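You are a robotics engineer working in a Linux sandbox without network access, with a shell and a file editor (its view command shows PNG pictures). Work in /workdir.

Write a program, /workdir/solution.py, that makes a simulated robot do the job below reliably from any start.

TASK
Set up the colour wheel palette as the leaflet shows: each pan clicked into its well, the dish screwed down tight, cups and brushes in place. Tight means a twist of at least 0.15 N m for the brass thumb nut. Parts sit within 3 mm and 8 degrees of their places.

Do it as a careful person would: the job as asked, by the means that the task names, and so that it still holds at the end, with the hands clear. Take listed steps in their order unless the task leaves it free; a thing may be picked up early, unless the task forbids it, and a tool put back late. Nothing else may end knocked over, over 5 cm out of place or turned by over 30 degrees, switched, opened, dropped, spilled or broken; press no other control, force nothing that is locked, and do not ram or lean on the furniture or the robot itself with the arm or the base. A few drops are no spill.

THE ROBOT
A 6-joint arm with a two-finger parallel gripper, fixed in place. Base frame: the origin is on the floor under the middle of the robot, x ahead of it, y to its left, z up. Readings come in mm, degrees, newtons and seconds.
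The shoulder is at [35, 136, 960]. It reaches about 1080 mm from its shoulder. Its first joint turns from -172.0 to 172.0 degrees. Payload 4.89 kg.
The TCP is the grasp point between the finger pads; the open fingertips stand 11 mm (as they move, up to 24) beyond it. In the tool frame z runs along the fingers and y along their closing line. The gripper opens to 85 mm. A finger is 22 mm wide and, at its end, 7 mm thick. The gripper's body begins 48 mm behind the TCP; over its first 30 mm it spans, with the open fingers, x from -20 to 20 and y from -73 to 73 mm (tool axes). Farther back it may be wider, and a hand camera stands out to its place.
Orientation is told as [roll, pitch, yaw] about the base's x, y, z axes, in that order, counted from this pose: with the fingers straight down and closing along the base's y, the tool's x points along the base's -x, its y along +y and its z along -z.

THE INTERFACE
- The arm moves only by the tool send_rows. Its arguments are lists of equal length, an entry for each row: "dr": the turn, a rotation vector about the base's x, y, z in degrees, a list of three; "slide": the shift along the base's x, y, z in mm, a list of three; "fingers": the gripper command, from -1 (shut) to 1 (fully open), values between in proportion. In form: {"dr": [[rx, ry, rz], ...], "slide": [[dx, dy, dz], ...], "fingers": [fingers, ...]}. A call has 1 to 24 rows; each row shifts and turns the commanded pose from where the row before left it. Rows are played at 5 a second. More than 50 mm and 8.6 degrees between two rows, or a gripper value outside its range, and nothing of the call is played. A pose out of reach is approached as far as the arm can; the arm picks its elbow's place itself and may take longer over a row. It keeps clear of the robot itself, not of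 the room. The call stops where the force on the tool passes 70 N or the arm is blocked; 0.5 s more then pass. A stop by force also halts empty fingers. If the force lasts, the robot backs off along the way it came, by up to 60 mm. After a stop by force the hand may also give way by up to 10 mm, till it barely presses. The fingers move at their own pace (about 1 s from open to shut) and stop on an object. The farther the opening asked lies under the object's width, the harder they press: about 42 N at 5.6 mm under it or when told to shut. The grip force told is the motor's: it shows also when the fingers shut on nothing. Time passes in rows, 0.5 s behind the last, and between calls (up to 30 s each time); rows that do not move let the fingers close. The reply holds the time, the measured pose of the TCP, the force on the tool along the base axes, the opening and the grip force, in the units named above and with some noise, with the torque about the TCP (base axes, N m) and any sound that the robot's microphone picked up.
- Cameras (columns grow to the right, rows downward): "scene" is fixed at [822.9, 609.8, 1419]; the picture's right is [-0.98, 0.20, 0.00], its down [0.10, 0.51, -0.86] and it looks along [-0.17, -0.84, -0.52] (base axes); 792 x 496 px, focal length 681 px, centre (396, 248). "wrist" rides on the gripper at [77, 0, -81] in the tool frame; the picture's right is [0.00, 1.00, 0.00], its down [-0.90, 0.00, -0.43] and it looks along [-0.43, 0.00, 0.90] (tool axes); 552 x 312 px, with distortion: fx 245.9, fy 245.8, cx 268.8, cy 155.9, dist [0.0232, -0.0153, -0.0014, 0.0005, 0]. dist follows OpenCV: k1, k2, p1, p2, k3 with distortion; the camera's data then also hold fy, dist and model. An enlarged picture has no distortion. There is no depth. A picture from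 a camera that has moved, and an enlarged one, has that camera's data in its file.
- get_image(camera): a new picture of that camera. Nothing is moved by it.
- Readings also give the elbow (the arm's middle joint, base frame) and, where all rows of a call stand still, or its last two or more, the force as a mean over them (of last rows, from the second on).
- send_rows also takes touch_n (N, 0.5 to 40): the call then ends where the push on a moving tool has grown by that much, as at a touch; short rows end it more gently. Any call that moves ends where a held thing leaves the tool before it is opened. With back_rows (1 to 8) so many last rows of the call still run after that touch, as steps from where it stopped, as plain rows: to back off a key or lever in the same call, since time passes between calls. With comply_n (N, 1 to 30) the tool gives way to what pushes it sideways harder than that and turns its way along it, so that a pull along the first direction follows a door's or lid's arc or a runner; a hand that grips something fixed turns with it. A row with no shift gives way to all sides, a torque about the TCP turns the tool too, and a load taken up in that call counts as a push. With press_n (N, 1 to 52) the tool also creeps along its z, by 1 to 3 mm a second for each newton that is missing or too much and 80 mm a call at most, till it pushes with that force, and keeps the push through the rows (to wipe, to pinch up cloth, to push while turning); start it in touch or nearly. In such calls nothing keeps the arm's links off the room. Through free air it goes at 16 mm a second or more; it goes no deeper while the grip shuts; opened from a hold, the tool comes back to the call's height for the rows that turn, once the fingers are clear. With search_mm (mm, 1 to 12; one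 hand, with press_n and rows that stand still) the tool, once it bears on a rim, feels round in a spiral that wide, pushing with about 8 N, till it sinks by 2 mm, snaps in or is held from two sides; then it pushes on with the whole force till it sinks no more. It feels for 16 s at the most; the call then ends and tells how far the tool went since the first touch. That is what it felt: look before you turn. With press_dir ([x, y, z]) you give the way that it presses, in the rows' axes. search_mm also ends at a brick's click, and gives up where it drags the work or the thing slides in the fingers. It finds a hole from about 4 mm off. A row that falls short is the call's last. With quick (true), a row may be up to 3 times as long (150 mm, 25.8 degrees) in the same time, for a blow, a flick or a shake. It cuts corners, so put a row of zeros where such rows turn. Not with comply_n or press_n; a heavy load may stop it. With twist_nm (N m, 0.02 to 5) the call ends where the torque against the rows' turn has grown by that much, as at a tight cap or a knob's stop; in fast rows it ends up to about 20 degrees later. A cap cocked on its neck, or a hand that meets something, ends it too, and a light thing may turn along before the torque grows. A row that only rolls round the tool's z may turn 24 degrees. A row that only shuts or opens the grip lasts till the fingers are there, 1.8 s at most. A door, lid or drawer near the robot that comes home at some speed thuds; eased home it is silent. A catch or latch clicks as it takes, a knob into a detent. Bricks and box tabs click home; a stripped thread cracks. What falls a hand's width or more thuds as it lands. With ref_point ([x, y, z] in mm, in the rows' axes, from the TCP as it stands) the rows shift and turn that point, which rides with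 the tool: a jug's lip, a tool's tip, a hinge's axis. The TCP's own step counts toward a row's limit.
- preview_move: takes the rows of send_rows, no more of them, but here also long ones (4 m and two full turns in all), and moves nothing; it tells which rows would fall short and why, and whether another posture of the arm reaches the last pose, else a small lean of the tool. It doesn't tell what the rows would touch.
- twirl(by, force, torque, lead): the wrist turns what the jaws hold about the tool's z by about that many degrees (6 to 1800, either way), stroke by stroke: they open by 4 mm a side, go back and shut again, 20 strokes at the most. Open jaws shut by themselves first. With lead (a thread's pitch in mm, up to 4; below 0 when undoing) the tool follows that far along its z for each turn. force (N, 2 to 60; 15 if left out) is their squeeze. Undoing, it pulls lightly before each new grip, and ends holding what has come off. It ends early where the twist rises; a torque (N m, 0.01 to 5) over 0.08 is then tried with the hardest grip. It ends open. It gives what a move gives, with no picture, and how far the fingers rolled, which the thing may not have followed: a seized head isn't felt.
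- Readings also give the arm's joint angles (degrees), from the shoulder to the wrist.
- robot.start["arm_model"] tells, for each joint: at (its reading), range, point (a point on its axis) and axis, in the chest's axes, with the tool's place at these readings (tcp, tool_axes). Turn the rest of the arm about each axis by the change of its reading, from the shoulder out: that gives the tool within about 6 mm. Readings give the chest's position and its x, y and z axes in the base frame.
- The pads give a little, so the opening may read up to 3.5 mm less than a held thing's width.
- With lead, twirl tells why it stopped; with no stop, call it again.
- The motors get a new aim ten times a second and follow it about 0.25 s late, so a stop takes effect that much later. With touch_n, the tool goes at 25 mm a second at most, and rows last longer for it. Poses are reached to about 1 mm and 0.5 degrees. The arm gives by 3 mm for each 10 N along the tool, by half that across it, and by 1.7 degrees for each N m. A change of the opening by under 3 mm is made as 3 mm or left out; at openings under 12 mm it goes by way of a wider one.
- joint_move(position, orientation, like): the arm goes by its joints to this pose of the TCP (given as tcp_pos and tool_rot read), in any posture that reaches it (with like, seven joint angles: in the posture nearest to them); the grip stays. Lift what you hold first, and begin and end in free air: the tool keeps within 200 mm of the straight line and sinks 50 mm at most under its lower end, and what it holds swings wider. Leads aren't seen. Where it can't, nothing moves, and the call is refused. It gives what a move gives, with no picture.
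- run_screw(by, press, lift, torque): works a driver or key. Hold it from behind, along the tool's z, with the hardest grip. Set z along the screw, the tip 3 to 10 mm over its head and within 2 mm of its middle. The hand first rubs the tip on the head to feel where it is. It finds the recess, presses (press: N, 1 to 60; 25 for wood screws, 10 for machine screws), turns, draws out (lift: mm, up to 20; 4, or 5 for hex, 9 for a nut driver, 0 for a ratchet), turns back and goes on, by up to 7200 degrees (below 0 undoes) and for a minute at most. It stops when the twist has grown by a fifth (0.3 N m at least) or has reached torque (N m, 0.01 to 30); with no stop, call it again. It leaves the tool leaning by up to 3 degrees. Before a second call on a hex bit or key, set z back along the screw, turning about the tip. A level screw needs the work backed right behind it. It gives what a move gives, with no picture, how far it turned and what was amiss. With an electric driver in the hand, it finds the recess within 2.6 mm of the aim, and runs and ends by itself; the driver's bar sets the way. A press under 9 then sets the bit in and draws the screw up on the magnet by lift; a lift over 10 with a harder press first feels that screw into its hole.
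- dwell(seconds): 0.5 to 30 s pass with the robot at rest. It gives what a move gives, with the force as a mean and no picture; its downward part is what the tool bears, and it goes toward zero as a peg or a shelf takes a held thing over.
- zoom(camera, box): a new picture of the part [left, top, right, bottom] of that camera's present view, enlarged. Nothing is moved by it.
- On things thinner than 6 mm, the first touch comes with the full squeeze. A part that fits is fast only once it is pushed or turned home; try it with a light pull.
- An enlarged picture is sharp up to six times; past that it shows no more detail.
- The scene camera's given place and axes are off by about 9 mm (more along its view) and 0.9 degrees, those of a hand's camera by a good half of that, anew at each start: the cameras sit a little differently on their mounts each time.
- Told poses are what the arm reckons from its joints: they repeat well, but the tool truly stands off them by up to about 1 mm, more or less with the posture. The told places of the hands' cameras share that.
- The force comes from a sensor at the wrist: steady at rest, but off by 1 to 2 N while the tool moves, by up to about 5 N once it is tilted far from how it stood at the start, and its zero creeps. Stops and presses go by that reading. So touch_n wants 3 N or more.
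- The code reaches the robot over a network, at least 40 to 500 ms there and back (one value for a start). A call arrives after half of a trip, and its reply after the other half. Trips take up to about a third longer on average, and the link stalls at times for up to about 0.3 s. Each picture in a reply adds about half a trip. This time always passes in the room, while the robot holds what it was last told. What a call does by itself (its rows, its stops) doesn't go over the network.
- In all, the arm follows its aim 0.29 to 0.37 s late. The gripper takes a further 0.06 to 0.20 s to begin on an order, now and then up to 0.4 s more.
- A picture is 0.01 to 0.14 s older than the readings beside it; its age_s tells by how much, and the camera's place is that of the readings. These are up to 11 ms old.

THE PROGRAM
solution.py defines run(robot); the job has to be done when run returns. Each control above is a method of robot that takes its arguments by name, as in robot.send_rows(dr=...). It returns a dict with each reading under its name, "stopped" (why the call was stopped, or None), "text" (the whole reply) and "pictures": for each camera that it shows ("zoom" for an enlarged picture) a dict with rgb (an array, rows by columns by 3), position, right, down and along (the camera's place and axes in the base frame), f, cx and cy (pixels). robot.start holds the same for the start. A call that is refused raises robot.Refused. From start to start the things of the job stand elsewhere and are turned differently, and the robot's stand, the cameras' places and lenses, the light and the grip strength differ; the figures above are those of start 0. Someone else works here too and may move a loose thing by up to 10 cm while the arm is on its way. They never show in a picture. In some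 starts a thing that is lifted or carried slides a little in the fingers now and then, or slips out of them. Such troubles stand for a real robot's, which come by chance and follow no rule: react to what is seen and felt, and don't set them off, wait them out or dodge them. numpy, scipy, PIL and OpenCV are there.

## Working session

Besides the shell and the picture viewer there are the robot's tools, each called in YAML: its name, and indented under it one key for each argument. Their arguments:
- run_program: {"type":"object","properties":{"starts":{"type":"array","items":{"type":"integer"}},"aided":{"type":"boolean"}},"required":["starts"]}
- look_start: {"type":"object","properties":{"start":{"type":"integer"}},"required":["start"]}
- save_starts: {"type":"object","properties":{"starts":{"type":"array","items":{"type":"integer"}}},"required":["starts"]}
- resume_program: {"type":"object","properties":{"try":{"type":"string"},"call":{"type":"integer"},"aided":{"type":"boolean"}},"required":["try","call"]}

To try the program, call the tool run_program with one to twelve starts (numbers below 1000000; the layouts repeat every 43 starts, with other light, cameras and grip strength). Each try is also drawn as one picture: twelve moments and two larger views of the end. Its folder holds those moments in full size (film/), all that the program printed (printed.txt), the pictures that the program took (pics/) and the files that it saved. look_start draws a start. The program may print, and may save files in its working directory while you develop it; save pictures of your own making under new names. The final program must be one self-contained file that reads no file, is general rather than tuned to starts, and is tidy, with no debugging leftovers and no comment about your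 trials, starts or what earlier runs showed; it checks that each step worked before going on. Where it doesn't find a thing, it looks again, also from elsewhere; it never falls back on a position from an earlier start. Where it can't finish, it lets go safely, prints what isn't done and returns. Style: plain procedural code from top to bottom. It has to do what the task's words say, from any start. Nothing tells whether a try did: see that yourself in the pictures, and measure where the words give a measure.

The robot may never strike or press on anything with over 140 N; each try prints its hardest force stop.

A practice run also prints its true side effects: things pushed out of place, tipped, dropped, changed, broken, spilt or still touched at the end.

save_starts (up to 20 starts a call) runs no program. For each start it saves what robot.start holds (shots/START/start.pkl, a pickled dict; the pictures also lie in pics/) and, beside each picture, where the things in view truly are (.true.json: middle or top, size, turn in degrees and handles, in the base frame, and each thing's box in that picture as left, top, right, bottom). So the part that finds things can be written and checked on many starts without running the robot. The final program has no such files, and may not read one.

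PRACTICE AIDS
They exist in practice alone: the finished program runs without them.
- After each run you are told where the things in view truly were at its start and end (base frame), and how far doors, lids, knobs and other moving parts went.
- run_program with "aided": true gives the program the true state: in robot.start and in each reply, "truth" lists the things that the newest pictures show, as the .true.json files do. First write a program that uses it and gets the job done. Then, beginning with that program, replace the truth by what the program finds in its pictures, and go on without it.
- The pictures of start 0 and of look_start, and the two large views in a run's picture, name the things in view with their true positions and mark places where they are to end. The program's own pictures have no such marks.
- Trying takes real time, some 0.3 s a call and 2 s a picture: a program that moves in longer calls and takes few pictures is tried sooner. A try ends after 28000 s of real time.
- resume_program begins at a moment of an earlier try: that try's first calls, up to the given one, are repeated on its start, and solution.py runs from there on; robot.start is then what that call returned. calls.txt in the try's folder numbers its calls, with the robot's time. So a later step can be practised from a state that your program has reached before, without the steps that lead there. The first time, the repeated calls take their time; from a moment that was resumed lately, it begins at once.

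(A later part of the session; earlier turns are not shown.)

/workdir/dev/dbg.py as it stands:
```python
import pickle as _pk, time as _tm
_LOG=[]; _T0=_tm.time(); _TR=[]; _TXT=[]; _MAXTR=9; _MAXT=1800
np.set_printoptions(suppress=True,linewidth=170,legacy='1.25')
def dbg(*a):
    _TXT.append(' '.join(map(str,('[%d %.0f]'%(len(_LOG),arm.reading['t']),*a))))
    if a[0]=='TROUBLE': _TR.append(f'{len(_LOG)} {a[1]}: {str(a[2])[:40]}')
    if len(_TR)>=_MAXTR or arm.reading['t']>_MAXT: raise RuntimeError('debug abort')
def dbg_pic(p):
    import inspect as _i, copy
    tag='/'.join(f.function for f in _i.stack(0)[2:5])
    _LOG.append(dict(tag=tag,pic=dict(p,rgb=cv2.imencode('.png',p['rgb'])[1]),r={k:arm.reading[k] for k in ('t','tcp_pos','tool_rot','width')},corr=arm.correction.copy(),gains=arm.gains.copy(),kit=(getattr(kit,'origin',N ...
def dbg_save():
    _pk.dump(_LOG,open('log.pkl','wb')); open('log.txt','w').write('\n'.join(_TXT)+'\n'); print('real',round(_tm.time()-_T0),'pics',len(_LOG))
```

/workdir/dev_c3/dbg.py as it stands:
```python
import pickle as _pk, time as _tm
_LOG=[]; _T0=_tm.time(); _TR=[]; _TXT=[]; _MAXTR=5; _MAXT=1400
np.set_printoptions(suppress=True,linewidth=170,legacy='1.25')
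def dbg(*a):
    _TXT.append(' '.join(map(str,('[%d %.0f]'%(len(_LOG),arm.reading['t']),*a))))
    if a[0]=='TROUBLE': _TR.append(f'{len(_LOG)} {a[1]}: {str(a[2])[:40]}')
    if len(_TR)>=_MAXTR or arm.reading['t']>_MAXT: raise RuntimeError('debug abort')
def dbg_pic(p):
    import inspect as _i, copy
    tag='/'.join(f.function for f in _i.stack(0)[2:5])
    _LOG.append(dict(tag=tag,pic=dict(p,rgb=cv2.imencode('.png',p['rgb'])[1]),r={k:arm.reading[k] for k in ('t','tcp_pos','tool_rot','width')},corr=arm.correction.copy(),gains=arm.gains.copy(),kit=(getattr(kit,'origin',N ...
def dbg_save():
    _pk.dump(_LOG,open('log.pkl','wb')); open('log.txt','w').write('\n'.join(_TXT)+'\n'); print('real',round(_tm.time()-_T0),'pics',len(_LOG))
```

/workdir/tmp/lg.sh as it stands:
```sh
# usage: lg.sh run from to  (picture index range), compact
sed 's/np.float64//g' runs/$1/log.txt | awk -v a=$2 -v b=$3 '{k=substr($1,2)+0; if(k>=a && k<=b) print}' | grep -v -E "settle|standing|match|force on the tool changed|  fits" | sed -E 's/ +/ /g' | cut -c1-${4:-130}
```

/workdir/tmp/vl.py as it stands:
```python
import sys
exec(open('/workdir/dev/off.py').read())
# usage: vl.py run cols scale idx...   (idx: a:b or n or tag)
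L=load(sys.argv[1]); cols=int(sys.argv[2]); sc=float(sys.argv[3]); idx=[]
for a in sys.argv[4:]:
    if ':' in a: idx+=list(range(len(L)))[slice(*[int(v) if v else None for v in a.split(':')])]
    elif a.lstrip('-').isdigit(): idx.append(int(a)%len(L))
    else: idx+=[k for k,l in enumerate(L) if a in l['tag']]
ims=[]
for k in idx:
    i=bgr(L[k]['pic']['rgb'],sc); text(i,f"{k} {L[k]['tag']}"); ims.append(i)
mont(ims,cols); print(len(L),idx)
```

```bash
cd /workdir && sh tmp/lg.sh 017_start12 56 117 190; python3 tmp/vl.py 017_start12 4 .75 measure/ tell_ends; python3 - <<'EOF'
import subprocess
EOF
```

```text
[56 49] note green pan [-363. -92. 765.] 1.0 None
[61 52] note black pan [-260. -235. 755.] 0.99 None
[61 52] note orange pan [-193. -180. 755.] 0.99 None
[63 56] inspect yellow pan [-133.2 -192.4 757. ] tilt 0 sup 1.0
[63 56] pick yellow pan lean -40 tilt 40 at [-133. -180. 767.] stretch 672 roll 19
[64 58] still [ 0.4 -0.4 -0.1] 1.0
[65 68] aside yellow pan [ -88. -212. 770.] tilt 45
[65 76] FLIPPED yellow pan 1
[67 78] not there yellow pan
[72 81] toppled? [array([-102., -201., 752.]), array([-102., -201., 752.]), array([-391., 76., 752.]), array([-102., -201., 752.])]
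[75 86] two [0.26, 0.32, 0.29, 0.22, 0.33, 0.16, 0.28, 0.16, 0.18, 0.2, 0.18, 0.31, 0.18, 0.76, 0.22, 0.16, 0.31, 0.1, 0.75, 0.22]
[76 93] ends 0.67 [-0.2 -0.2 -0.7]
[76 93] inspect yellow pan [ -93.5 -205.1 755.1] tilt 90 sup 0.76
[76 93] pick yellow pan lean -50 tilt 40 at [ -88. -211. 769.] stretch 338 roll -18
[77 95] still [-0.2 -0.3 -0.5] 0.95
[78 104] aside yellow pan [-109. -191. 767.] tilt 45
[80 113] inspect yellow pan [ -98.9 -201.2 757. ] tilt 0 sup 1.0
[80 113] pick yellow pan lean 0 tilt 0 at [ -99. -201. 772.] stretch 489 roll -17
[81 115] still [-0.2 -0.1 -0.1] 0.98
[82 123] slide [ 0. 0. -0.4] 0.0 0.79
[82 129] lower yellow pan [ 0. -0.1 4.7] False [1.0, 0.1, -0.3]
[82 136] ['heard: snap']
[82 136] STOP stopped in row 3: it sank and bears again, or is held from two sides; [816.7, -276.3, 802.9]
[82 136] press {'press_n': 24.0, 'search_mm': 3.0} [-41. 76.9 788.3] True [-4.2, 2.7, 3.1]
[84 141] inspect yellow pan [-41.1 76.6 788. ] tilt 0 sup 1.0
[84 141] DONE yellow pan 1.0
[86 143] inspect grey pan [-179. 60.5 766. ] tilt 0 sup 1.0
[86 143] pick grey pan lean 40 tilt 40 at [-185. 50. 776.] stretch 692 roll 58
[87 147] still [-0.1 -0. -0. ] 0.88
[88 159] aside grey pan [ -86. -194. 767.] tilt 50
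[91 171] two [0.92, 0.31, 0.27, 0.17, 0.37, 0.35, 0.29, 0.18, 0.43, 0.4, 0.21, 0.36, 0.19, 0.92, 0.25, 0.18, 0.2, 0.21, 0.92, 0.21]
[92 175] ends 0.66 [-0.2 -0.2 -0.1]
[92 175] inspect grey pan [ -96.2 -184.7 755. ] tilt 90 sup 0.92
[92 175] pick grey pan lean 50 tilt 40 at [-114. -167. 769.] stretch 706 roll -11
[93 184] still [ 0.7 -0.2 -0.2] 0.9
[94 193] aside grey pan [ -89. -187. 767.] tilt 45
[94 201] FLIPPED grey pan 2
[96 203] not there grey pan
[101 206] toppled? [array([-102., -181., 752.]), array([-102., -181., 752.]), array([-381., 88., 752.]), array([-102., -181., 752.])]
[104 213] two [0.97, 0.97, 0.46, 0.97, 0.43, 0.35, 0.3, 0.48, 0.97, 0.97, 0.46, 0.38, 0.43, 0.37, 0.49, 0.34, 0.33, 0.48, 0.29, 0.29]
[105 218] ends 0.22 [ 2.8 -1.4 -0.1]
[105 218] inspect grey pan [-101.4 -179.8 738.1] tilt 179 sup 0.97
[105 218] TROUBLE grey pan the hand has no way to it
[107 222] pick orange pan lean 0 tilt 0 at [-193. -181. 772.] stretch 570 roll 95
[108 224] still [ 0.1 0.4 -0.2] 0.99
[109 232] aside orange pan [-179. -301. 771.] tilt 0
[112 244] two [0.95, 0.95, 0.45, 0.37, 0.35, 0.36, 0.37, 0.82, 0.49, 0.33, 0.46, 0.39, 0.32, 0.31, 0.33, 0.35, 0.33, 0.34, 0.37, 0.4]
[113 248] ends 0.23 [ 2.4 -2. -0. ]
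[113 248] inspect grey pan [-101.3 -179.9 738.4] tilt 180 sup 0.95
[113 248] TROUBLE grey pan the hand has no way to it
[116 254] two [0.98, 0.98, 0.41, 0.43, 0.37, 0.41, 0.41, 0.35, 0.47, 0.16, 0.38, 0.46, 0.42, 0.43, 0.51, 0.4, 0.41, 0.38, 0.37, 0.37]
[117 258] ends 0.29 [-0.1 0.1 -0. ]
[117 258] inspect grey pan [-101.3 -180. 738.3] tilt 180 sup 0.98
[117 258] TROUBLE grey pan the hand has no way to it
137 [61, 62, 65, 66, 72, 73, 74, 78, 79, 82, 83, 84, 85, 88, 89, 90, 94, 95, 101, 102, 103, 105, 106, 109, 110, 111, 113, 114, 115, 117, 118, 119, 121, 122, 123, 125, 126, 127, 129, 130, 131, 133, 134, 135, 75, 91, 104, 112, 116, 120, 124, 128, 132, 136]
```

```bash
cd /workdir && ls && wc -l dev/*.py && cat build.sh && cat dev/p1.py
```

```text
build.sh
dev
dev_c2
dev_c3
pics
runs
shots
solution.py
start0
tmp
   55 dev/base0.py
   13 dev/dbg.py
   11 dev/e0.py
   27 dev/e1.py
   17 dev/e2.py
   18 dev/e3.py
   21 dev/e4.py
    4 dev/ed.py
    6 dev/main.py
   35 dev/off.py
    4 dev/only.py
  482 dev/p1.py
  312 dev/p2.py
  382 dev/p3.py
  451 dev/p4.py
   36 dev/v0.py
 1874 total
cd /workdir; cat dev/p[0-9].py dev/dbg.py dev/main.py $@ > solution.py; python3 -m pyflakes solution.py 2>/dev/null | grep -v redefinition; python3 -c "import ast;ast.parse(open('solution.py').read())"
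"""Set up the colour wheel palette: pans, dish, thumb nut, cups and brushes.

Lengths are in mm and angles in degrees. The kit's frame has its origin under
the middle of the block, x towards the cup wells and y towards the leaflet.
"""
from itertools import count
from types import SimpleNamespace

import cv2
import numpy as np
from scipy.ndimage import gaussian_filter1d
from scipy.optimize import least_squares, linear_sum_assignment
from scipy.spatial.transform import Rotation

# The kit and the station, in the kit's frame; boxes are (x0, x1, y0, y1).
TABLE_Z, BOARD_Z, RACK_Z, BLOCK_Z, WELL_Z, HOLDER_Z, SHELF_Z = 740., 749., 767., 777., 771., 799., 1280.
TABLE = (-600., 600., -400., 400.)
BOARD = (-369., 369., -130., 155.)
RACK = ((240., 356., -84., -76.), (240., 356., -19., -11.))
NOTCHES, NOTCH_Y, NOTCH_Z = {'red brush': 334., 'blue brush': 258., 'green brush': 296.}, -12.5, 761.5
BLOCK = (-142., 142., -102., 102.)
HOLDER = (55., 133., 57., 83.)
SHELF_Y, LEAFLET_Y, LEAFLET_HALF, LEAFLET_LEAN = 100., 187., 210., 35.
WOOD = np.array([1., .715, .475])
STUD, STUD_Z, PITCH, WHEEL_RADIUS = (-40., 0.), 794.5, 1.25, 75.

# The paints as the leaflet orders them, clockwise from the top, as shares of white.
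PAINTS = {
    'yellow pan': (1.01, .89, .20), 'orange pan': (.98, .54, .21), 'red pan': (.81, .21, .21),
    'pink pan': (.97, .56, .78), 'purple pan': (.43, .24, .63), 'blue pan': (.22, .34, .80),
    'teal pan': (.19, .68, .74), 'green pan': (.27, .61, .27), 'beige pan': (.93, .81, .63),
    'brown pan': (.48, .32, .24), 'grey pan': (.56, .59, .63), 'black pan': (.22, .22, .23)}
CUPS = ('rear cup', 'front cup')
BRUSHES = {'red brush': 5., 'blue brush': 4., 'green brush': 3.}

# Where the middle of each thing's top belongs; a brush's top is that of its handle.
HOMES = {name: (STUD[0] + WHEEL_RADIUS * np.sin(i * np.pi / 6), STUD[1] + WHEEL_RADIUS * np.cos(i * np.pi / 6), 788.)
         for i, name in enumerate(PAINTS)}
HOMES.update({
    'dish': (*STUD, 797.), 'nut': (*STUD, 809.), 'rear cup': (100., -4., 816.), 'front cup': (100., -66., 816.),
    'red brush': (68., 70., 877.), 'blue brush': (94., 70., 877.), 'green brush': (120., 70., 877.)})

# Weights of red, green and blue whose sum is positive for a brush's handle and negative for all round it.
HUES = {'red brush': (1., -1.85, 0.), 'blue brush': (0., -1.45, 1.), 'green brush': (-1.25, 1., 0.)}

# A thing is measured by the circle of radius edge on its top, which may be off by slack, or else by
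# the silhouette of its convex parts, each a list of (depth under the top, radius).
SHAPES = {
    'pan': SimpleNamespace(radius=15., height=17., above=0., edge=13.7, slack=.4, parts=([(0., 15.), (17., 15.)],)),
    'dish': SimpleNamespace(radius=43., height=20., above=0., edge=41.3, slack=.7, parts=([(0., 43.), (20., 43.)],)),
    'cup': SimpleNamespace(radius=23., height=45., above=0., edge=21., slack=.6, parts=([(0., 23.), (45., 23.)],)),
    'nut': SimpleNamespace(radius=14., height=27., above=0., edge=None,
                           parts=([(0., 13.5), (11.5, 13.6)], [(11.5, 9.), (27., 9.)])),
    **{name: SimpleNamespace(radius=r, height=100., above=25. + 6. * r, edge=None,
                             parts=([(0., r), (97., r), (100., .55 * r)],)) for name, r in BRUSHES.items()}}

# How each kind is taken. A grip is (depth, x, y, back, cost): the point of the thing's axis at that depth
# under its top comes to x and y of the tool, back mm behind the fingertips. leans are the angles that the
# tool may make with the axis, direct those with which the thing can go straight to its place.
# Put down with a tilt of up to rights, it falls back upright; toppled, it has the tilt lying.
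GRASPS = {
    'pan': SimpleNamespace(
        opening=44., width=30., release=39., direct=(0,), leans=range(-140, 141, 10), rights=36., lying=90.,
        grips=((4., 0., 0., 5., 0.), (2., 0., 0., 5., 6.), (8.5, 0., 0., 7., 40.), (12., 0., 0., 4., 45.))),
    'dish': SimpleNamespace(
        opening=20., width=5., release=17., direct=range(-30, 31, 10), leans=range(-50, 51, 10), rights=20., lying=0.,
        grips=[(d, 0., y, 5., 8. - 2. * d) for d in (4., 2., 0.) for y in (-40., 40.)]),
    'nut': SimpleNamespace(
        opening=42., width=28., release=40., direct=(0,), leans=range(-140, 141, 10), rights=8., lying=72.,
        grips=[(6., 0., 0., 5., 0.)] + [(d, x, 0., 4., d + 3.) for d in (7., 9.) for x in (-5., 5.)]),
    'cup': SimpleNamespace(
        opening=61., width=46., release=57., direct=range(-20, 21, 10), leans=range(-140, 141, 10), rights=22.,
        lying=90., grips=((14., 0., 0., 6., 0.), (8., 0., 0., 6., 8.), (30., 0., 0., 6., 30.))),
    **{name: SimpleNamespace(
        opening=24., width=2. * r, release=18., direct=(60, 70, 80), leans=range(-110, 111, 10),
        grips=[(d, 0., 0., b, abs(d - 31.) / 2 + 3. * (8. - b)) for d in (31., 24., 40., 50.) for b in (8., 5., 2.)])
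       for name, r in BRUSHES.items()}}

# The arm and the hand.
UP = np.array([0., 0., 1.])
FINGERS_DOWN = np.diag([-1., 1., -1.])
WRIST_TO_TCP, WRIST_LINK, WRIST_SIDE, ARM_LINK, ARM_REACH, ARM_RADIUS = 242., 100., 134., 409., 803., 70.
CAMERA_PLACE = np.array([77., 0., -80.7])
CAMERA_AXES = np.array([[0., -.9028, -.4301], [1., 0., 0.], [0., -.4301, .9028]])
CLEAR_Z, TIGHT = 806., .25

arm = SimpleNamespace()
kit = SimpleNamespace()
station = SimpleNamespace()
things = {}
unsure = {}
done = set()
numbers = count()


class Trouble(Exception):
    """A step can't be carried on as planned."""


class Hemmed(Trouble):
    """Other things leave the hand no way to a thing."""


# ---------------------------------------------------------------- geometry

def unit(v):
    return v / np.linalg.norm(v, axis=-1, keepdims=True)


def turn(vector):
    """Rotation matrix of a rotation vector."""
    return Rotation.from_rotvec(np.array(vector, float), degrees=True).as_matrix()


def turn_of(matrix):
    """Rotation vector of a rotation matrix."""
    return Rotation.from_matrix(matrix).as_rotvec(degrees=True)


def angle_between(a, b):
    return np.degrees(np.arctan2(np.linalg.norm(np.cross(a, b)), np.dot(a, b)))


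def swing(a, b):
    """The shortest rotation that takes direction a to direction b."""
    axis = np.cross(a, b)
    if np.linalg.norm(axis) < 1e-9:
        axis = np.cross(a, [.6, .8, 0.])
    return turn(unit(axis) * angle_between(a, b))


def wrap(angle):
    return (angle + 180.) % 360. - 180.


def level(angle):
    """The level unit vector with this bearing."""
    return np.array([np.cos(np.radians(angle)), np.sin(np.radians(angle)), 0.])


def bearing(v):
    return np.degrees(np.arctan2(v[1], v[0]))


def gap(a, b):
    """Level distance between two points."""
    return np.hypot(a[0] - b[0], a[1] - b[1])


def from_kit(points, frame=kit):
    return frame.origin + np.asarray(points, float) @ turn(UP * frame.yaw).T


def to_kit(points, frame=kit):
    return (np.asarray(points, float) - frame.origin) @ turn(UP * frame.yaw)


def corner_distance(a, b):
    """Signed distance from a corner's region, given those from its two square faces."""
    return np.hypot(np.maximum(a, 0.), np.maximum(b, 0.)) + np.minimum(np.maximum(a, b), 0.)


def box_distance(points, box):
    """Signed level distance of kit-frame points from a box (x0, x1, y0, y1)."""
    return corner_distance(np.maximum(box[0] - points[..., 0], points[..., 0] - box[1]),
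                           np.maximum(box[2] - points[..., 1], points[..., 1] - box[3]))


def leaflet_distance(points):
    """Signed distance of kit-frame points from the leaflet and the room behind it."""
    lean = np.radians(LEAFLET_LEAN)
    before = (LEAFLET_Y - points[..., 1]) * np.cos(lean) + (points[..., 2] - TABLE_Z) * np.sin(lean)
    return corner_distance(before, abs(points[..., 0]) - LEAFLET_HALF)


def wall_distance(points):
    """Distance of kit-frame points from the two walls and from the shelf with its brackets."""
    x, y, z = np.moveaxis(points, -1, 0)
    shelf = corner_distance(SHELF_Y - y, SHELF_Z - z - .6 * np.maximum(y - SHELF_Y - 50., 0.))
    return np.minimum(np.minimum(TABLE[1] - x, TABLE[3] - y), shelf)


# ------------------------------------------------------------------ motion

def hand_axes(heading, tilt=0.):
    """Tool axes with the camera looking along heading and the fingers tilted that way."""
    return turn(UP * heading) @ turn([0., -tilt, 0.]) @ FINGERS_DOWN


def hand_pose():
    reading = arm.reading
    axes = Rotation.from_euler('xyz', reading['tool_rot'], degrees=True).as_matrix()
    return np.array(reading['tcp_pos']) + arm.offset, axes @ FINGERS_DOWN


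def posture(place, axes):
    """The arm at a tool pose: its stretch, its last joint's angle, the sine of its wrist's bend, and its room."""
    wrist = place - WRIST_TO_TCP * axes[:, 2] - arm.shoulder
    first = bearing(wrist) - np.degrees(np.arcsin(min(1., WRIST_SIDE / np.hypot(*wrist[:2]))))
    side = level(first + 90.)
    bend = np.cross(axes[:, 2], side)
    outward = unit(bend + 1e-9)
    forearm = wrist - WRIST_LINK * outward - WRIST_SIDE * side
    stretch = np.linalg.norm(forearm)
    elbow = forearm / 2 + np.cross(forearm, side) * np.sqrt(max((ARM_LINK / stretch) ** 2 - .25, 0.))
    joints = np.r_[[wrist, forearm + WRIST_SIDE * side], np.linspace(forearm, elbow, 5)]
    return SimpleNamespace(
        stretch=stretch, roll=np.degrees(np.arctan2(outward @ axes[:, 1], -outward @ axes[:, 0])),
        bend=np.linalg.norm(bend), room=wall_distance(to_kit(arm.shoulder + joints, station)).min() - ARM_RADIUS)


def reachable(place, axes):
    held = posture(place, axes)
    return 230. < held.stretch < ARM_REACH and abs(held.roll) < 166. and held.bend > .45 and held.room > 0.


def send(turns, slides, **options):
    """Play rows, and tell why they were stopped, if they were."""
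    for i in range(0, len(turns), 24):
        part = slice(i, i + 24)
        arm.reading = arm.robot.send_rows(
            dr=np.array(turns[part], float).tolist(), slide=np.array(slides[part], float).tolist(),
            fingers=[arm.opening / 42.5 - 1.] * len(turns[part]), **options)
        if 'snap' in arm.reading['text'] or 'click' in arm.reading['text']:
            arm.clicked = True
        if 'heard' in arm.reading['text']: dbg([l for l in arm.reading['text'].split('\n') if 'heard' in l])  #dbg
        if arm.reading['stopped']:
            dbg('STOP', arm.reading['stopped'][:70], arm.reading['tcp_pos'])  #dbg
            break
    return arm.reading['stopped']


def path_between(start, end, step):
    """Poses along a straight line, rolling the way that the last joint allows."""
    ends = []
    for place, axes in (start, end):
        lean = swing(-UP, axes[:, 2])
        heading = bearing(-(lean.T @ axes)[:, 0])
        ahead = bearing(place - arm.shoulder) - posture(place, axes).roll
        ends.append(np.r_[place, turn_of(lean), ahead + wrap(heading - ahead)])
    change = ends[1] - ends[0]
    rows = int(max(np.linalg.norm(change[:3]) / step, (np.linalg.norm(change[3:6]) + abs(change[6])) / 8.3)) + 1
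    return [(b[:3], turn(b[3:6]) @ hand_axes(b[6])) for b in np.linspace(ends[0], ends[1], rows + 1)]


def follow(poses, rest=0, **options):
    """Go through poses, the first being the present one, and tell why that was stopped, if it was."""
    turns = [turn_of(b[1] @ a[1].T) for a, b in zip(poses, poses[1:])]
    slides = [b[0] - a[0] for a, b in zip(poses, poses[1:])]
    return send(turns + [np.zeros(3)] * rest, slides + [np.zeros(3)] * rest, **options)


def move(place, axes, step=40., rest=0, **options):
    return follow(path_between(hand_pose(), (place, axes), step), rest, **options)


def shift(vector, step=40., rest=0, **options):
    """Shift the commanded pose, and tell why the move was stopped, if it was."""
    rows = int(np.linalg.norm(vector) / step) + 1
    slides = [np.array(vector, float) / rows] * rows + [np.zeros(3)] * rest
    return send(np.zeros((len(slides), 3)), slides, **options)


def settle(place, axes, tolerance=.6):
    """Make up for what the joints' friction leaves of a move."""
    for _ in range(3):
        now, now_axes = hand_pose()
        if np.linalg.norm((place - now) * [1., 1., .6]) < tolerance and np.linalg.norm(turn_of(axes @ now_axes.T)) < .7:
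            return
        dbg('    settle', (place - now).round(1), turn_of(axes @ now_axes.T).round(1))  #dbg
        move(now + .7 * (place - now), axes, rest=1)


def set_opening(width):
    arm.opening = width
    send(np.zeros((1, 3)), np.zeros((1, 3)))
    return arm.reading['width']


def fingertip(width):
    """How far the fingertips stand beyond the TCP at this opening."""
    return 24. - 57.15 * (.995 - np.sqrt(1. - (width / 114.3 - .1) ** 2))


# ----------------------------------------------------------------- cameras

def camera_of(picture):
    """The pinhole camera that a picture's data tell of, with that picture."""
    axes = Rotation.from_matrix(np.array([picture[k] for k in ('right', 'down', 'along')]).T).as_matrix()
    return SimpleNamespace(
        place=np.array(picture['position']), axes=axes, f=picture['f'],
        centre=np.array([picture['cx'], picture['cy']]) - .5, image=picture['rgb'].astype(np.float32))


def corrected(camera, correction):
    """The camera after a shift and a turn in its own axes."""
    place, axes = camera.place + camera.axes @ correction[:3], camera.axes @ turn(correction[3:])
    return SimpleNamespace(**dict(vars(camera), place=place, axes=axes, told=camera))


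def project(camera, points):
    local = (np.asarray(points, float) - camera.place) @ camera.axes
    return camera.centre + camera.f * local[..., :2] / np.maximum(local[..., 2:], 1.)


def rays(camera, pixels):
    flat = (np.asarray(pixels, float) - camera.centre) / camera.f
    return unit(np.concatenate([flat, np.ones_like(flat[..., :1])], -1) @ camera.axes.T)


def on_plane(camera, pixels, point, normal=UP):
    """Where the pixels' rays meet a plane."""
    directions = rays(camera, pixels)
    return camera.place + directions * ((point - camera.place) @ normal / (directions @ normal))[..., None]


def sample(image, pixels):
    """Picture values at a grid of pixels; NaN outside the picture."""
    pixels = pixels.astype(np.float32)
    return cv2.remap(image, pixels[..., 0], pixels[..., 1], cv2.INTER_LINEAR,
                     borderMode=cv2.BORDER_CONSTANT, borderValue=(np.nan,) * 4)


def wrist_camera(place, axes):
    """The whole view of the wrist camera at a tool pose, without a picture."""
    lens = arm.robot.start['pictures']['wrist']
    told = SimpleNamespace(place=place + axes @ CAMERA_PLACE, axes=axes @ CAMERA_AXES, f=lens['f'],
                           centre=np.array([lens['cx'], lens['cy']]), size=np.array(lens['rgb'].shape[1::-1]))
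    return corrected(told, arm.correction)


def snap(point=None, span=None, pixel=None, zoom=1.):
    """An enlarged wrist picture, round a pixel, or span high round a point."""
    view = wrist_camera(*hand_pose())
    if point is not None:
        pixel = project(view, point)
        depth = (point - view.place) @ view.axes[:, 2]
        zoom = np.clip(view.size[1] * depth / (view.f * span), 1., 6.)
    half = view.size / zoom / 2
    middle = np.clip(view.size / 2 if pixel is None else pixel, half, view.size - half)
    box = [int(round(v)) for v in (*(middle - half), *(middle + half))]
    picture = arm.robot.zoom(camera='wrist', box=box)['pictures']['zoom']
    dbg_pic(picture)  #dbg
    told = camera_of(picture)
    offset = told.place - told.axes @ CAMERA_AXES.T @ CAMERA_PLACE - arm.reading['tcp_pos']
    if np.linalg.norm(offset) < 2.:
        arm.offset = offset
    told.image *= arm.gains
    return corrected(told, arm.correction)


def warmth(image):
    """Red over blue: about 0 for the table, 0.4 for the board and 0.7 for the block."""
    return np.log((image[..., 0] + 4.) / (image[..., 2] + 4.))


def redness(image):
    """Red over green: about -0.05 for the table, 0.15 for the board and 0.33 for the block."""
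    return np.log((image[..., 0] + 4.) / (image[..., 1] + 4.))


def peaks(strength, positions):
    """Position and height of the highest peak in each row; height 0 where there is none."""
    usable = np.isfinite(strength).all(1)
    strength = np.nan_to_num(strength)
    at = strength.argmax(1)
    usable &= (at > 0) & (at < strength.shape[1] - 1)
    height = strength.max(1)
    near = abs(np.arange(strength.shape[1]) - at[:, None]) <= 6
    weight = np.maximum(strength - .5 * height[:, None], 0.) * near + 1e-9 * near
    return (weight * positions).sum(1) / weight.sum(1), height * usable


# --------------------------------------------------------------- the block

def match_plan(camera, tint, z, middle, half, step, yaws, plan):
    """Best fit of a plan, plan(kit points) -> (values, mask), to a picture's tint."""
    grid = np.arange(-half, half, step)
    points = np.stack(np.meshgrid(grid + middle[0], grid + middle[1], [z]), -1)[:, :, 0]
    top = np.nan_to_num(sample(tint, project(camera, points)))
    reach = np.arange(-70, 71) * step
    patch = np.stack(np.meshgrid(reach, reach, [0.]), -1)[:, :, 0]
    best = (-1., None, None)
    for yaw in yaws:
        values, mask = plan(patch @ turn(UP * yaw))
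        values = (values - values[mask].mean()) * mask
        fit, total, squares = (cv2.filter2D(a, -1, k.astype(np.float32), borderType=cv2.BORDER_CONSTANT)
                               for a, k in ((top, values), (top, mask), (top * top, mask)))
        spread = np.maximum(squares - total ** 2 / mask.sum(), 0.) + .005 * mask.sum()
        score = fit / np.sqrt(spread * (values ** 2).sum())
        score[points @ level(yaw + 90.) < 200.] = -1.
        at = np.unravel_index(score.argmax(), score.shape)
        if score[at] > best[0]:
            best = (score[at], points[at] * [1., 1., 0.], yaw)
    return best


def station_plan(points):
    values = .6 * (box_distance(points, BOARD) < 0) + .4 * (box_distance(points, BLOCK) < 5)
    return values, box_distance(points, (-410., 410., -200., 175.)) < 0


def block_plan(points):
    return 1. * (box_distance(points, BLOCK) < 0), abs(box_distance(points, BLOCK)) < 22.


def outline_edges(camera, search):
    """Pixels on the four sides of the block's top, and for each the number of its side."""
    pixels, sides = [np.zeros((0, 2))], [np.zeros(0, int)]
    across = np.arange(-search - 3., search + 3.01, .25)
    eye = to_kit(camera.place)
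    for side, limit in enumerate(BLOCK):
        axis = side // 2
        if eye[axis] * np.sign(limit) > abs(limit):
            continue
        local = np.full((300, len(across), 3), BLOCK_Z)
        local[..., axis] = limit + across
        local[..., 1 - axis] = np.linspace(-1, 1, 300)[:, None] * (BLOCK[3 - 2 * axis] - 24.)
        strip = sample(camera.image, project(camera, from_kit(local))).reshape(30, 10, -1, 3).mean(1) + 1.
        slope = gaussian_filter1d(strip, 2, axis=1, order=1)
        shading = (slope * unit(strip)).sum(2, keepdims=True) * unit(strip)
        red = gaussian_filter1d(redness(strip), 3, axis=1)
        before, after = (red[:, :-24], red[:, 24:])[::int(np.sign(limit))]
        strength = np.linalg.norm(slope - .75 * shading, axis=2)[:, 12:-12]
        at, height = peaks(strength * (before > .2) * (after < .27) * (before - after > .06), across[12:-12])
        good = height > .25
        local = local[:, 0].reshape(30, 10, 3).mean(1)
        local[:, axis] = limit + at
        pixels.append(project(camera, from_kit(local[good])))
        sides.append(np.full(good.sum(), side))
    return np.concatenate(pixels), np.concatenate(sides)


def fit_block(views, calibrate=False, searches=(16., 8., 4., 2.)):
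    """Fit the block's pose, and on request the camera's mounting, to the block's outline."""
    cameras = [view.told for view in views]
    free = [0, 1, 3, 4, 5, 6, 7, 8, 9] if calibrate else [0, 1, 3]
    state = np.r_[kit.origin, kit.yaw, arm.correction]
    before = state.copy()

    def misses(values):
        state[free] = values
        out = []
        for told, (pixels, sides) in zip(cameras, edges):
            local = (on_plane(corrected(told, state[4:]), pixels, UP * BLOCK_Z) - state[:3]) @ turn(UP * state[3])
            out.append(local[np.arange(len(sides)), sides // 2] - np.array(BLOCK)[sides])
        return np.concatenate(out)

    for search in searches:
        edges = [outline_edges(corrected(c, arm.correction), search) for c in cameras]
        sides = np.concatenate([s for _, s in edges])
        if len(sides) < 20:
            close = np.zeros(len(sides), bool)
            break
        fit = least_squares(misses, state[free], loss='cauchy', f_scale=search / 8.)
        close = abs(misses(fit.x)) < .6
        kit.origin, kit.yaw, arm.correction = state[:3].copy(), state[3], state[4:].copy()
    dbg('block', state.round(2), 'inl', close.sum(), len(close))  #dbg
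    if close.sum() > .55 * len(close) and min((close & (sides // 2 == axis)).sum() for axis in (0, 1)) > 15:
        return True
    kit.origin, kit.yaw, arm.correction = before[:3], before[3], before[4:]
    return False


def match_block(view):
    """Place the block roughly from one wide wrist picture."""
    tint = np.clip((redness(cv2.GaussianBlur(view.image, (0, 0), 1.)) - .19) / .08, 0., 1.)
    score, origin, yaw = match_plan(view, tint, BLOCK_Z, kit.origin, 280., 2.5, kit.yaw + np.arange(-20., 20.1, 2.),
                                    block_plan)
    dbg('match', score, origin, yaw)  #dbg
    if score > .35:
        kit.origin, kit.yaw = origin, yaw
    return score > .35


def balance_colours(view):
    """Set the wrist camera's colour gains by the block's wood."""
    patch = np.stack(np.meshgrid(np.arange(-70., 70., 3.), np.arange(-50., 50., 3.), [BLOCK_Z]), -1)[:, :, 0]
    gains = WOOD / np.nanmedian(sample(view.image, project(view, from_kit(patch))), axis=(0, 1))
    gains = np.clip(gains / gains[1], .85, 1.18)
    arm.gains = arm.gains * gains
    view.image *= gains
```

```bash
cd /workdir && cat dev/p2.py
```

```text
# ------------------------------------------------------------ seeing things

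def thing_at(kind, top, axis):
    """A thing by the middle of its top and the axis that points out of it."""
    return SimpleNamespace(kind=kind, top=np.array(top, float), axis=np.array(axis, float), support=0., doubt=np.inf)


def kind_of(name):
    return name if name in SHAPES else name.split()[-1]


def middle_of(thing):
    return thing.top - thing.axis * SHAPES[thing.kind].height / 2


def turned_over(thing):
    """The thing with its two ends exchanged."""
    return SimpleNamespace(**dict(vars(thing), top=2. * middle_of(thing) - thing.top, axis=-thing.axis))


def shows_ring(thing):
    """Whether the circle on a thing's top can be seen from above."""
    return bool(SHAPES[thing.kind].edge) and (thing.axis[2] > .6 or thing.kind == 'dish')


def spokes_of(axis, number):
    angles = np.linspace(0., 2. * np.pi, number, endpoint=False)
    return np.c_[np.cos(angles), np.sin(angles), 0. * angles] @ swing(UP, axis).T


def polar(view, thing, radii):
    """The colours on 72 spokes round a thing's top, a row for each spoke."""
    spokes = np.roll(spokes_of(thing.axis, 216), 1, 0)
    strip = sample(view.image, project(view, thing.top + spokes[:, None] * radii[:, None]))
    return strip.reshape(72, 3, -1, 3).mean(1)


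def top_edges(view, thing, search):
    """Pixels on the circle that marks the top of a pan, cup or dish."""
    radii = SHAPES[thing.kind].edge + np.arange(-search - 2., search + 2.01, .125)
    strip = polar(view, thing, radii)
    white = strip.min(2) / (strip.min(2).max(1, keepdims=True) + 20.)
    if thing.kind == 'dish':
        strength = gaussian_filter1d(white, 4., axis=1) - gaussian_filter1d(white, 12., axis=1)
    else:
        strength = 8. * gaussian_filter1d(white if thing.kind == 'pan' else -warmth(strip), 2., axis=1, order=1)
    at, height = peaks(strength[:, 16:-16], radii[16:-16])
    return project(view, thing.top + spokes_of(thing.axis, 72) * at[:, None])[height > .012]


def top_misses(view, thing, pixels):
    reach = np.linalg.norm(on_plane(view, pixels, thing.top, thing.axis) - thing.top, axis=1)
    return reach - SHAPES[thing.kind].edge


def brassiness(image):
    """Over 1 for brass, and under 0.85 for wood."""
    red, green, blue = np.moveaxis(np.log(image + 4.), -1, 0)
    return np.minimum(red - .2, green) - blue


def blobs(view, kind):
    """The outlines of the patches that have the colour of a kind's outside."""
    image = cv2.GaussianBlur(view.image, (0, 0), .8)
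    red, green, blue = np.moveaxis(np.log(image + 4.), 2, 0)
    if kind == 'nut':
        mask = brassiness(image) > .72
    elif kind == 'pan':
        white = np.minimum(image.min(2), 255.).astype(np.uint8)
        around = cv2.medianBlur(white, 2 * min(int(view.f / 6.), 125) + 1)
        mask = (white > 1.25 * around + 3.) & (abs(red - blue) < .3)
    elif kind == 'cup':
        mask = np.minimum(blue, green + .25) - red > .45
    elif kind == 'red brush':
        mask = (red - np.maximum(green, blue) > .62) & (green - blue < .35)
    elif kind == 'green brush':
        mask = np.minimum(green - red, green - blue + .15) > .25
    else:
        mask = blue - np.maximum(red, green) > .38
    size = 2 * int(view.f / 250.) + 3
    mask = cv2.morphologyEx(mask.astype(np.uint8), cv2.MORPH_CLOSE, np.ones((size, size)))
    contours = cv2.findContours(mask, cv2.RETR_EXTERNAL, cv2.CHAIN_APPROX_NONE)[0]
    return [c[:, 0].astype(np.float32) for c in contours if cv2.contourArea(c) > 150.]


def within(view, pixels, margin=1.5):
    return ((pixels > margin) & (pixels < np.array(view.image.shape[1::-1]) - 1. - margin)).all(-1)


def patch_edges(view, thing, search):
    """Pixels round the patch of a thing's colour that lies where the thing is expected."""
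    height = SHAPES[thing.kind].height
    spine = project(view, thing.top - np.linspace(.1, .9, 9)[:, None] * height * thing.axis)
    near = (search + 6.) * view.f / np.linalg.norm(thing.top - view.place)
    pixels, best = np.zeros((0, 2)), 0.
    for blob in blobs(view, thing.kind):
        score = sum(np.clip(near + cv2.pointPolygonTest(blob, tuple(p), True), 0., near) for p in spine)
        if score > best:
            pixels, best = blob[within(view, blob)], score
    return pixels[::len(pixels) // 160 + 1]


def face_of(view, thing):
    """The ring (depth, radius) round the end face that a thing shows, as a list of one or none."""
    parts, facing = SHAPES[thing.kind].parts, unit(view.place - middle_of(thing)) @ thing.axis
    return [] if thing.kind in BRUSHES or abs(facing) < .3 else parts[0][:1] if facing > 0. else parts[-1][-1:]


def outline_of(view, thing):
    """Pixels on a thing's expected silhouette and round its end face, with their outward normals."""
    spokes = spokes_of(thing.axis, 48)
    parts = [part for part in (*SHAPES[thing.kind].parts, face_of(view, thing)) if part]
    hulls = [cv2.convexHull(project(view, np.concatenate([thing.top - depth * thing.axis + radius * spokes
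                                                          for depth, radius in part])).astype(np.float32))[:, 0]
             for part in parts]
    pixels, normals = [], []
    for part, hull in zip(parts, hulls):
        sides = np.roll(hull, -1, 0) - hull
        ends = np.cumsum(np.linalg.norm(sides, axis=1))
        along = np.arange(160) * ends[-1] / 160.
        at = np.searchsorted(ends, along)
        tangents = unit(sides[at])
        points = hull[at] + sides[at] - (ends[at] - along)[:, None] * tangents
        inside = np.array([max(cv2.pointPolygonTest(other, tuple(point), True) for other in hulls) for point in points])
        keep = inside > 1. if len(part) == 1 else inside < .5
        pixels.append(points[keep])
        normals.append(tangents[keep, ::-1] * [1., -1.])
    return np.concatenate(pixels), np.concatenate(normals)


def silhouette_edges(view, thing, search):
    """Pixels near the expected outline where a brush's hue ends or, for other things, any colour changes."""
    points, normals = outline_of(view, thing)
    scale = view.f / np.linalg.norm(middle_of(thing) - view.place)
    offsets, tangents = np.arange(-search - 2., search + 2.01, .125), normals[:, ::-1] * [-1., 1.]
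    strip = np.mean([sample(view.image, points[:, None] + scale * (step * tangents[:, None] + normals[:, None] * offsets[:, None]))
                     for step in (-.5, 0., .5)], 0)
    strip, offsets = gaussian_filter1d(strip, 2., axis=1), offsets[16:-16]
    if thing.kind in BRUSHES:
        hue = strip @ HUES[thing.kind]
        inside, outside = hue[:, 6:-26], hue[:, 26:-6]
        strength = -np.gradient(hue, axis=1)[:, 16:-16] * (inside > 0.) * (outside < .3 * inside)
    else:
        slope = np.gradient(np.log(strip + 8.), axis=1)[:, 16:-16]
        strength = 20. * np.linalg.norm(slope - .6 * slope.mean(2, keepdims=True), axis=2)
        shifts = np.stack(np.meshgrid(offsets[::2], offsets[::2]), -1).reshape(-1, 2)
        moved = normals @ shifts[np.hypot(*shifts.T) <= search].T
        votes = np.take_along_axis(np.tanh(np.nan_to_num(strength)), np.rint((moved + search) * 8.).astype(int), 1)
        strength *= np.exp(-(offsets - moved[:, votes.sum(0).argmax(), None]) ** 2)
    at, height = peaks(strength, offsets)
    return (points + scale * at[:, None] * normals)[height > .25]


def silhouette_misses(view, thing, pixels):
    """How far the pixels' rays pass outside a thing, or outside its end face if that is nearer."""
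    sight, parts = rays(view, pixels), SHAPES[thing.kind].parts
    slant = sight @ thing.axis
    along = unit(thing.axis + 1e-6 - slant[:, None] * sight)
    offset = view.place - thing.top
    ahead, aside = along @ offset, abs(np.cross(sight, along) @ offset)
    angles = np.radians(np.arange(0., 181., 5.))
    lean = np.sqrt(np.maximum(1. - slant ** 2, 0.))[:, None] * np.cos(angles)
    reach = ahead[:, None] * np.cos(angles) + aside[:, None] * np.sin(angles)

    def outside(part):
        return (reach - np.max([radius * np.sqrt(1. - lean ** 2) - depth * lean for depth, radius in part], 0)).max(1)

    misses, face = np.min([outside(part) for part in parts], 0), face_of(view, thing)
    rim = outside(face) if face else misses
    return np.where(abs(rim) < abs(misses), rim, misses)


def free_moves(axis):
    """All shifts, and the turns that tilt an axis, as rows of (shift, turn)."""
    return np.r_[np.eye(6)[:3], np.c_[np.zeros((2, 3)), swing(UP, axis).T[:2]]]


def fit_thing(views, thing, moves, searches=(3., 1.5, 1.), find=None):
    """Fit a thing to pictures by the given moves. Its support is the share of its edge that fits."""
    shape = SHAPES[thing.kind]
    find = find or (top_edges if shape.edge else silhouette_edges)
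    miss, slack = (top_misses, shape.slack) if find is top_edges else (silhouette_misses, .8)

    def placed(values):
        change = values @ moves
        return thing_at(thing.kind, thing.top + change[:3], turn(change[3:]) @ thing.axis)

    def misses(values):
        guess = placed(values)
        return np.concatenate([miss(v, guess, e) for v, e in zip(views, edges)] + [.01 * values])

    values = np.zeros(len(moves))
    for search in searches:
        guess = placed(values)
        edges = [find(view, guess, search) for view in views]
        if min(map(len, edges)) < 15:
            return guess
        values = least_squares(misses, values, loss='cauchy', f_scale=search / 4., max_nfev=25, xtol=1e-3).x
    found = placed(values)
    found.support = min(np.exp(-(miss(view, found, pixels) / slack) ** 2).sum()
                        / (72 if find is top_edges else len(outline_of(view, found)[0]))
                        for view, pixels in zip(views, edges))
    return found


def ellipses(view, kind):
    """Guesses at pans, cups or dishes, from the ellipses of their size in a picture."""
    shape, guesses = SHAPES[kind], []
    tint = -warmth(view.image) if kind == 'cup' else np.log(view.image.min(2) + 20.)
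    tint = cv2.GaussianBlur(tint, (0, 0), .6 * max(1., view.f / 600.))
    for limit in np.arange(.1, .7, .08) if kind == 'cup' else np.arange(5.5, 3.6, -.09):
        for contour in cv2.findContours((tint < limit).astype(np.uint8), cv2.RETR_LIST, cv2.CHAIN_APPROX_NONE)[0]:
            if len(contour) < 40 or cv2.contourArea(contour) < .88 * cv2.contourArea(cv2.convexHull(contour)):
                continue
            ray = unit(rays(view, contour[:, 0]).mean(0))
            if ray[2] > -.3:
                continue
            distance = (BOARD_Z + shape.height + 10. - view.place[2]) / ray[2]
            across = swing(UP, -ray)[:, :2]
            flat = (on_plane(view, contour[:, 0], view.place + ray * distance, ray) - view.place) @ across
            middle, sizes, angle = cv2.fitEllipse(flat.astype(np.float32))
            small, large = np.array(sizes) / 2 + .5 * distance / view.f
            if not (.7 < large / shape.edge < 1.4 and small > .35 * large):
                continue
            top, axis = ray * distance + across @ middle, UP
            if kind != 'dish':
                top *= shape.edge / large
                sideways = across @ level(angle)[:2] * np.sqrt(max(1. - (small / large) ** 2, 0.))
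                axis = unit(-ray * small / large + sideways * np.sign(sideways[2]))
            if all(np.linalg.norm(view.place + top - g.top) > .3 * shape.edge for g in guesses):
                guesses.append(thing_at(kind, view.place + top, axis))
    return guesses


def paint_of(view, pan, tolerance):
    """The name of the pan with this paint in a white rim, if there is one."""
    inside = polar(view, pan, np.linspace(3., 11., 9)).reshape(-1, 3)
    ring = polar(view, pan, np.linspace(13.8, 15.3, 7))
    if not np.isfinite(ring).all():
        return None
    white = np.median(ring[np.arange(len(ring)), ring.min(2).argmax(1)], axis=0) + .1
    paint = np.median(inside, axis=0)
    errors = np.linalg.norm(np.array(list(PAINTS.values())) - paint / white, axis=1)
    even = np.percentile(abs(inside - paint).max(1), 70) < .2 * white[1]
    if errors.min() < tolerance and abs(warmth(white)) < .35 and even:
        return list(PAINTS)[errors.argmin()]
    return None


def nut_guess(view, blob):
    """The nut, if this patch of brass can be it and has no pan's white rim."""
    flat = on_plane(view, blob, UP * (BOARD_Z + 18.))
    sight = flat.mean(0) - view.place
    scale = view.f / (sight @ view.axes[:, 2])
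    if not 400. < cv2.contourArea(flat[:, :2].astype(np.float32)) * -unit(sight)[2] < 1400.:
        return None
    outside = cv2.fillPoly(np.ones(view.image.shape[:2], np.uint8), [blob.astype(np.int32)], 0)
    if np.percentile(brassiness(view.image[outside == 0]), 75) < .92:
        return None
    away = cv2.distanceTransform(outside, cv2.DIST_L2, 3) / scale
    white = view.image.min(2)
    if np.percentile(white[(away > 0.) & (away < 1.5)], 70) > 1.15 * np.percentile(white[(away > 3.) & (away < 6.)], 70):
        return None
    return thing_at('nut', flat.mean(0) + UP * 9., UP)


def brush_guess(view, blob, kind):
    """A lying brush, if this patch can be its handle and ferrule and bristles follow at one end."""
    flat = on_plane(view, blob, UP * (BOARD_Z + 12.))
    axis = np.linalg.svd(flat - flat.mean(0), full_matrices=False)[2][0]
    along, across = flat @ axis, flat @ np.cross(UP, axis)
    if not (80. < np.ptp(along) < 130. and np.ptp(across) < 24.):
        return None
    middle = flat.mean(0) + axis * ((along.min() + along.max()) / 2 - along.mean())
    for way in (axis, -axis):
        beyond = np.array([[8., 12., 16., 20., 24.], [30., 31.5, 33., 34.5, 36.]]) + 50.
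        points = middle + beyond[..., None] * way * np.ptp(along) / 100.
        ferrule, bristles = np.median(redness(sample(view.image, project(view, points))), axis=1)
        if bristles > .33 and bristles - ferrule > .18:
            return thing_at(kind, middle + 50. * way, way)
    return None


def on_station(thing):
    """Whether a thing can really be there, and isn't a print on the leaflet."""
    middle = to_kit(middle_of(thing), station)
    return (TABLE_Z - 15. < middle[2] < HOLDER_Z + 35. and box_distance(middle, TABLE) < 0.
            and leaflet_distance(to_kit(thing.top, station)) > -6.)


def whole_blobs(view, kind):
    """The patches that lie wholly in a picture and below the camera."""
    return [blob for blob in blobs(view, kind) if within(view, blob).all() and rays(view, blob)[:, 2].max() < -.3]


def spot(view, kind):
    """The things of a kind in a picture, as (name, thing); a cup has no name of its own."""
    found = []
    if not SHAPES[kind].edge:
        for blob in whole_blobs(view, kind):
            found.append((kind, nut_guess(view, blob) if kind == 'nut' else brush_guess(view, blob, kind)))
        return [(name, thing) for name, thing in found if thing and on_station(thing)]
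    for guess in ellipses(view, kind):
        if not on_station(guess) or (kind == 'pan' and not paint_of(view, guess, .3)):
            continue
        thing = fit_thing([view], guess, free_moves(guess.axis), (8., 4., 2., 1.5) if kind == 'dish' else (2., 1.))
        name = paint_of(view, thing, .2) if kind == 'pan' else kind
        if name and thing.support > (.65 if kind == 'pan' else .5) and on_station(thing):
            found.append((name, thing))
    return sorted(found, key=lambda pair: -pair[1].support)
```

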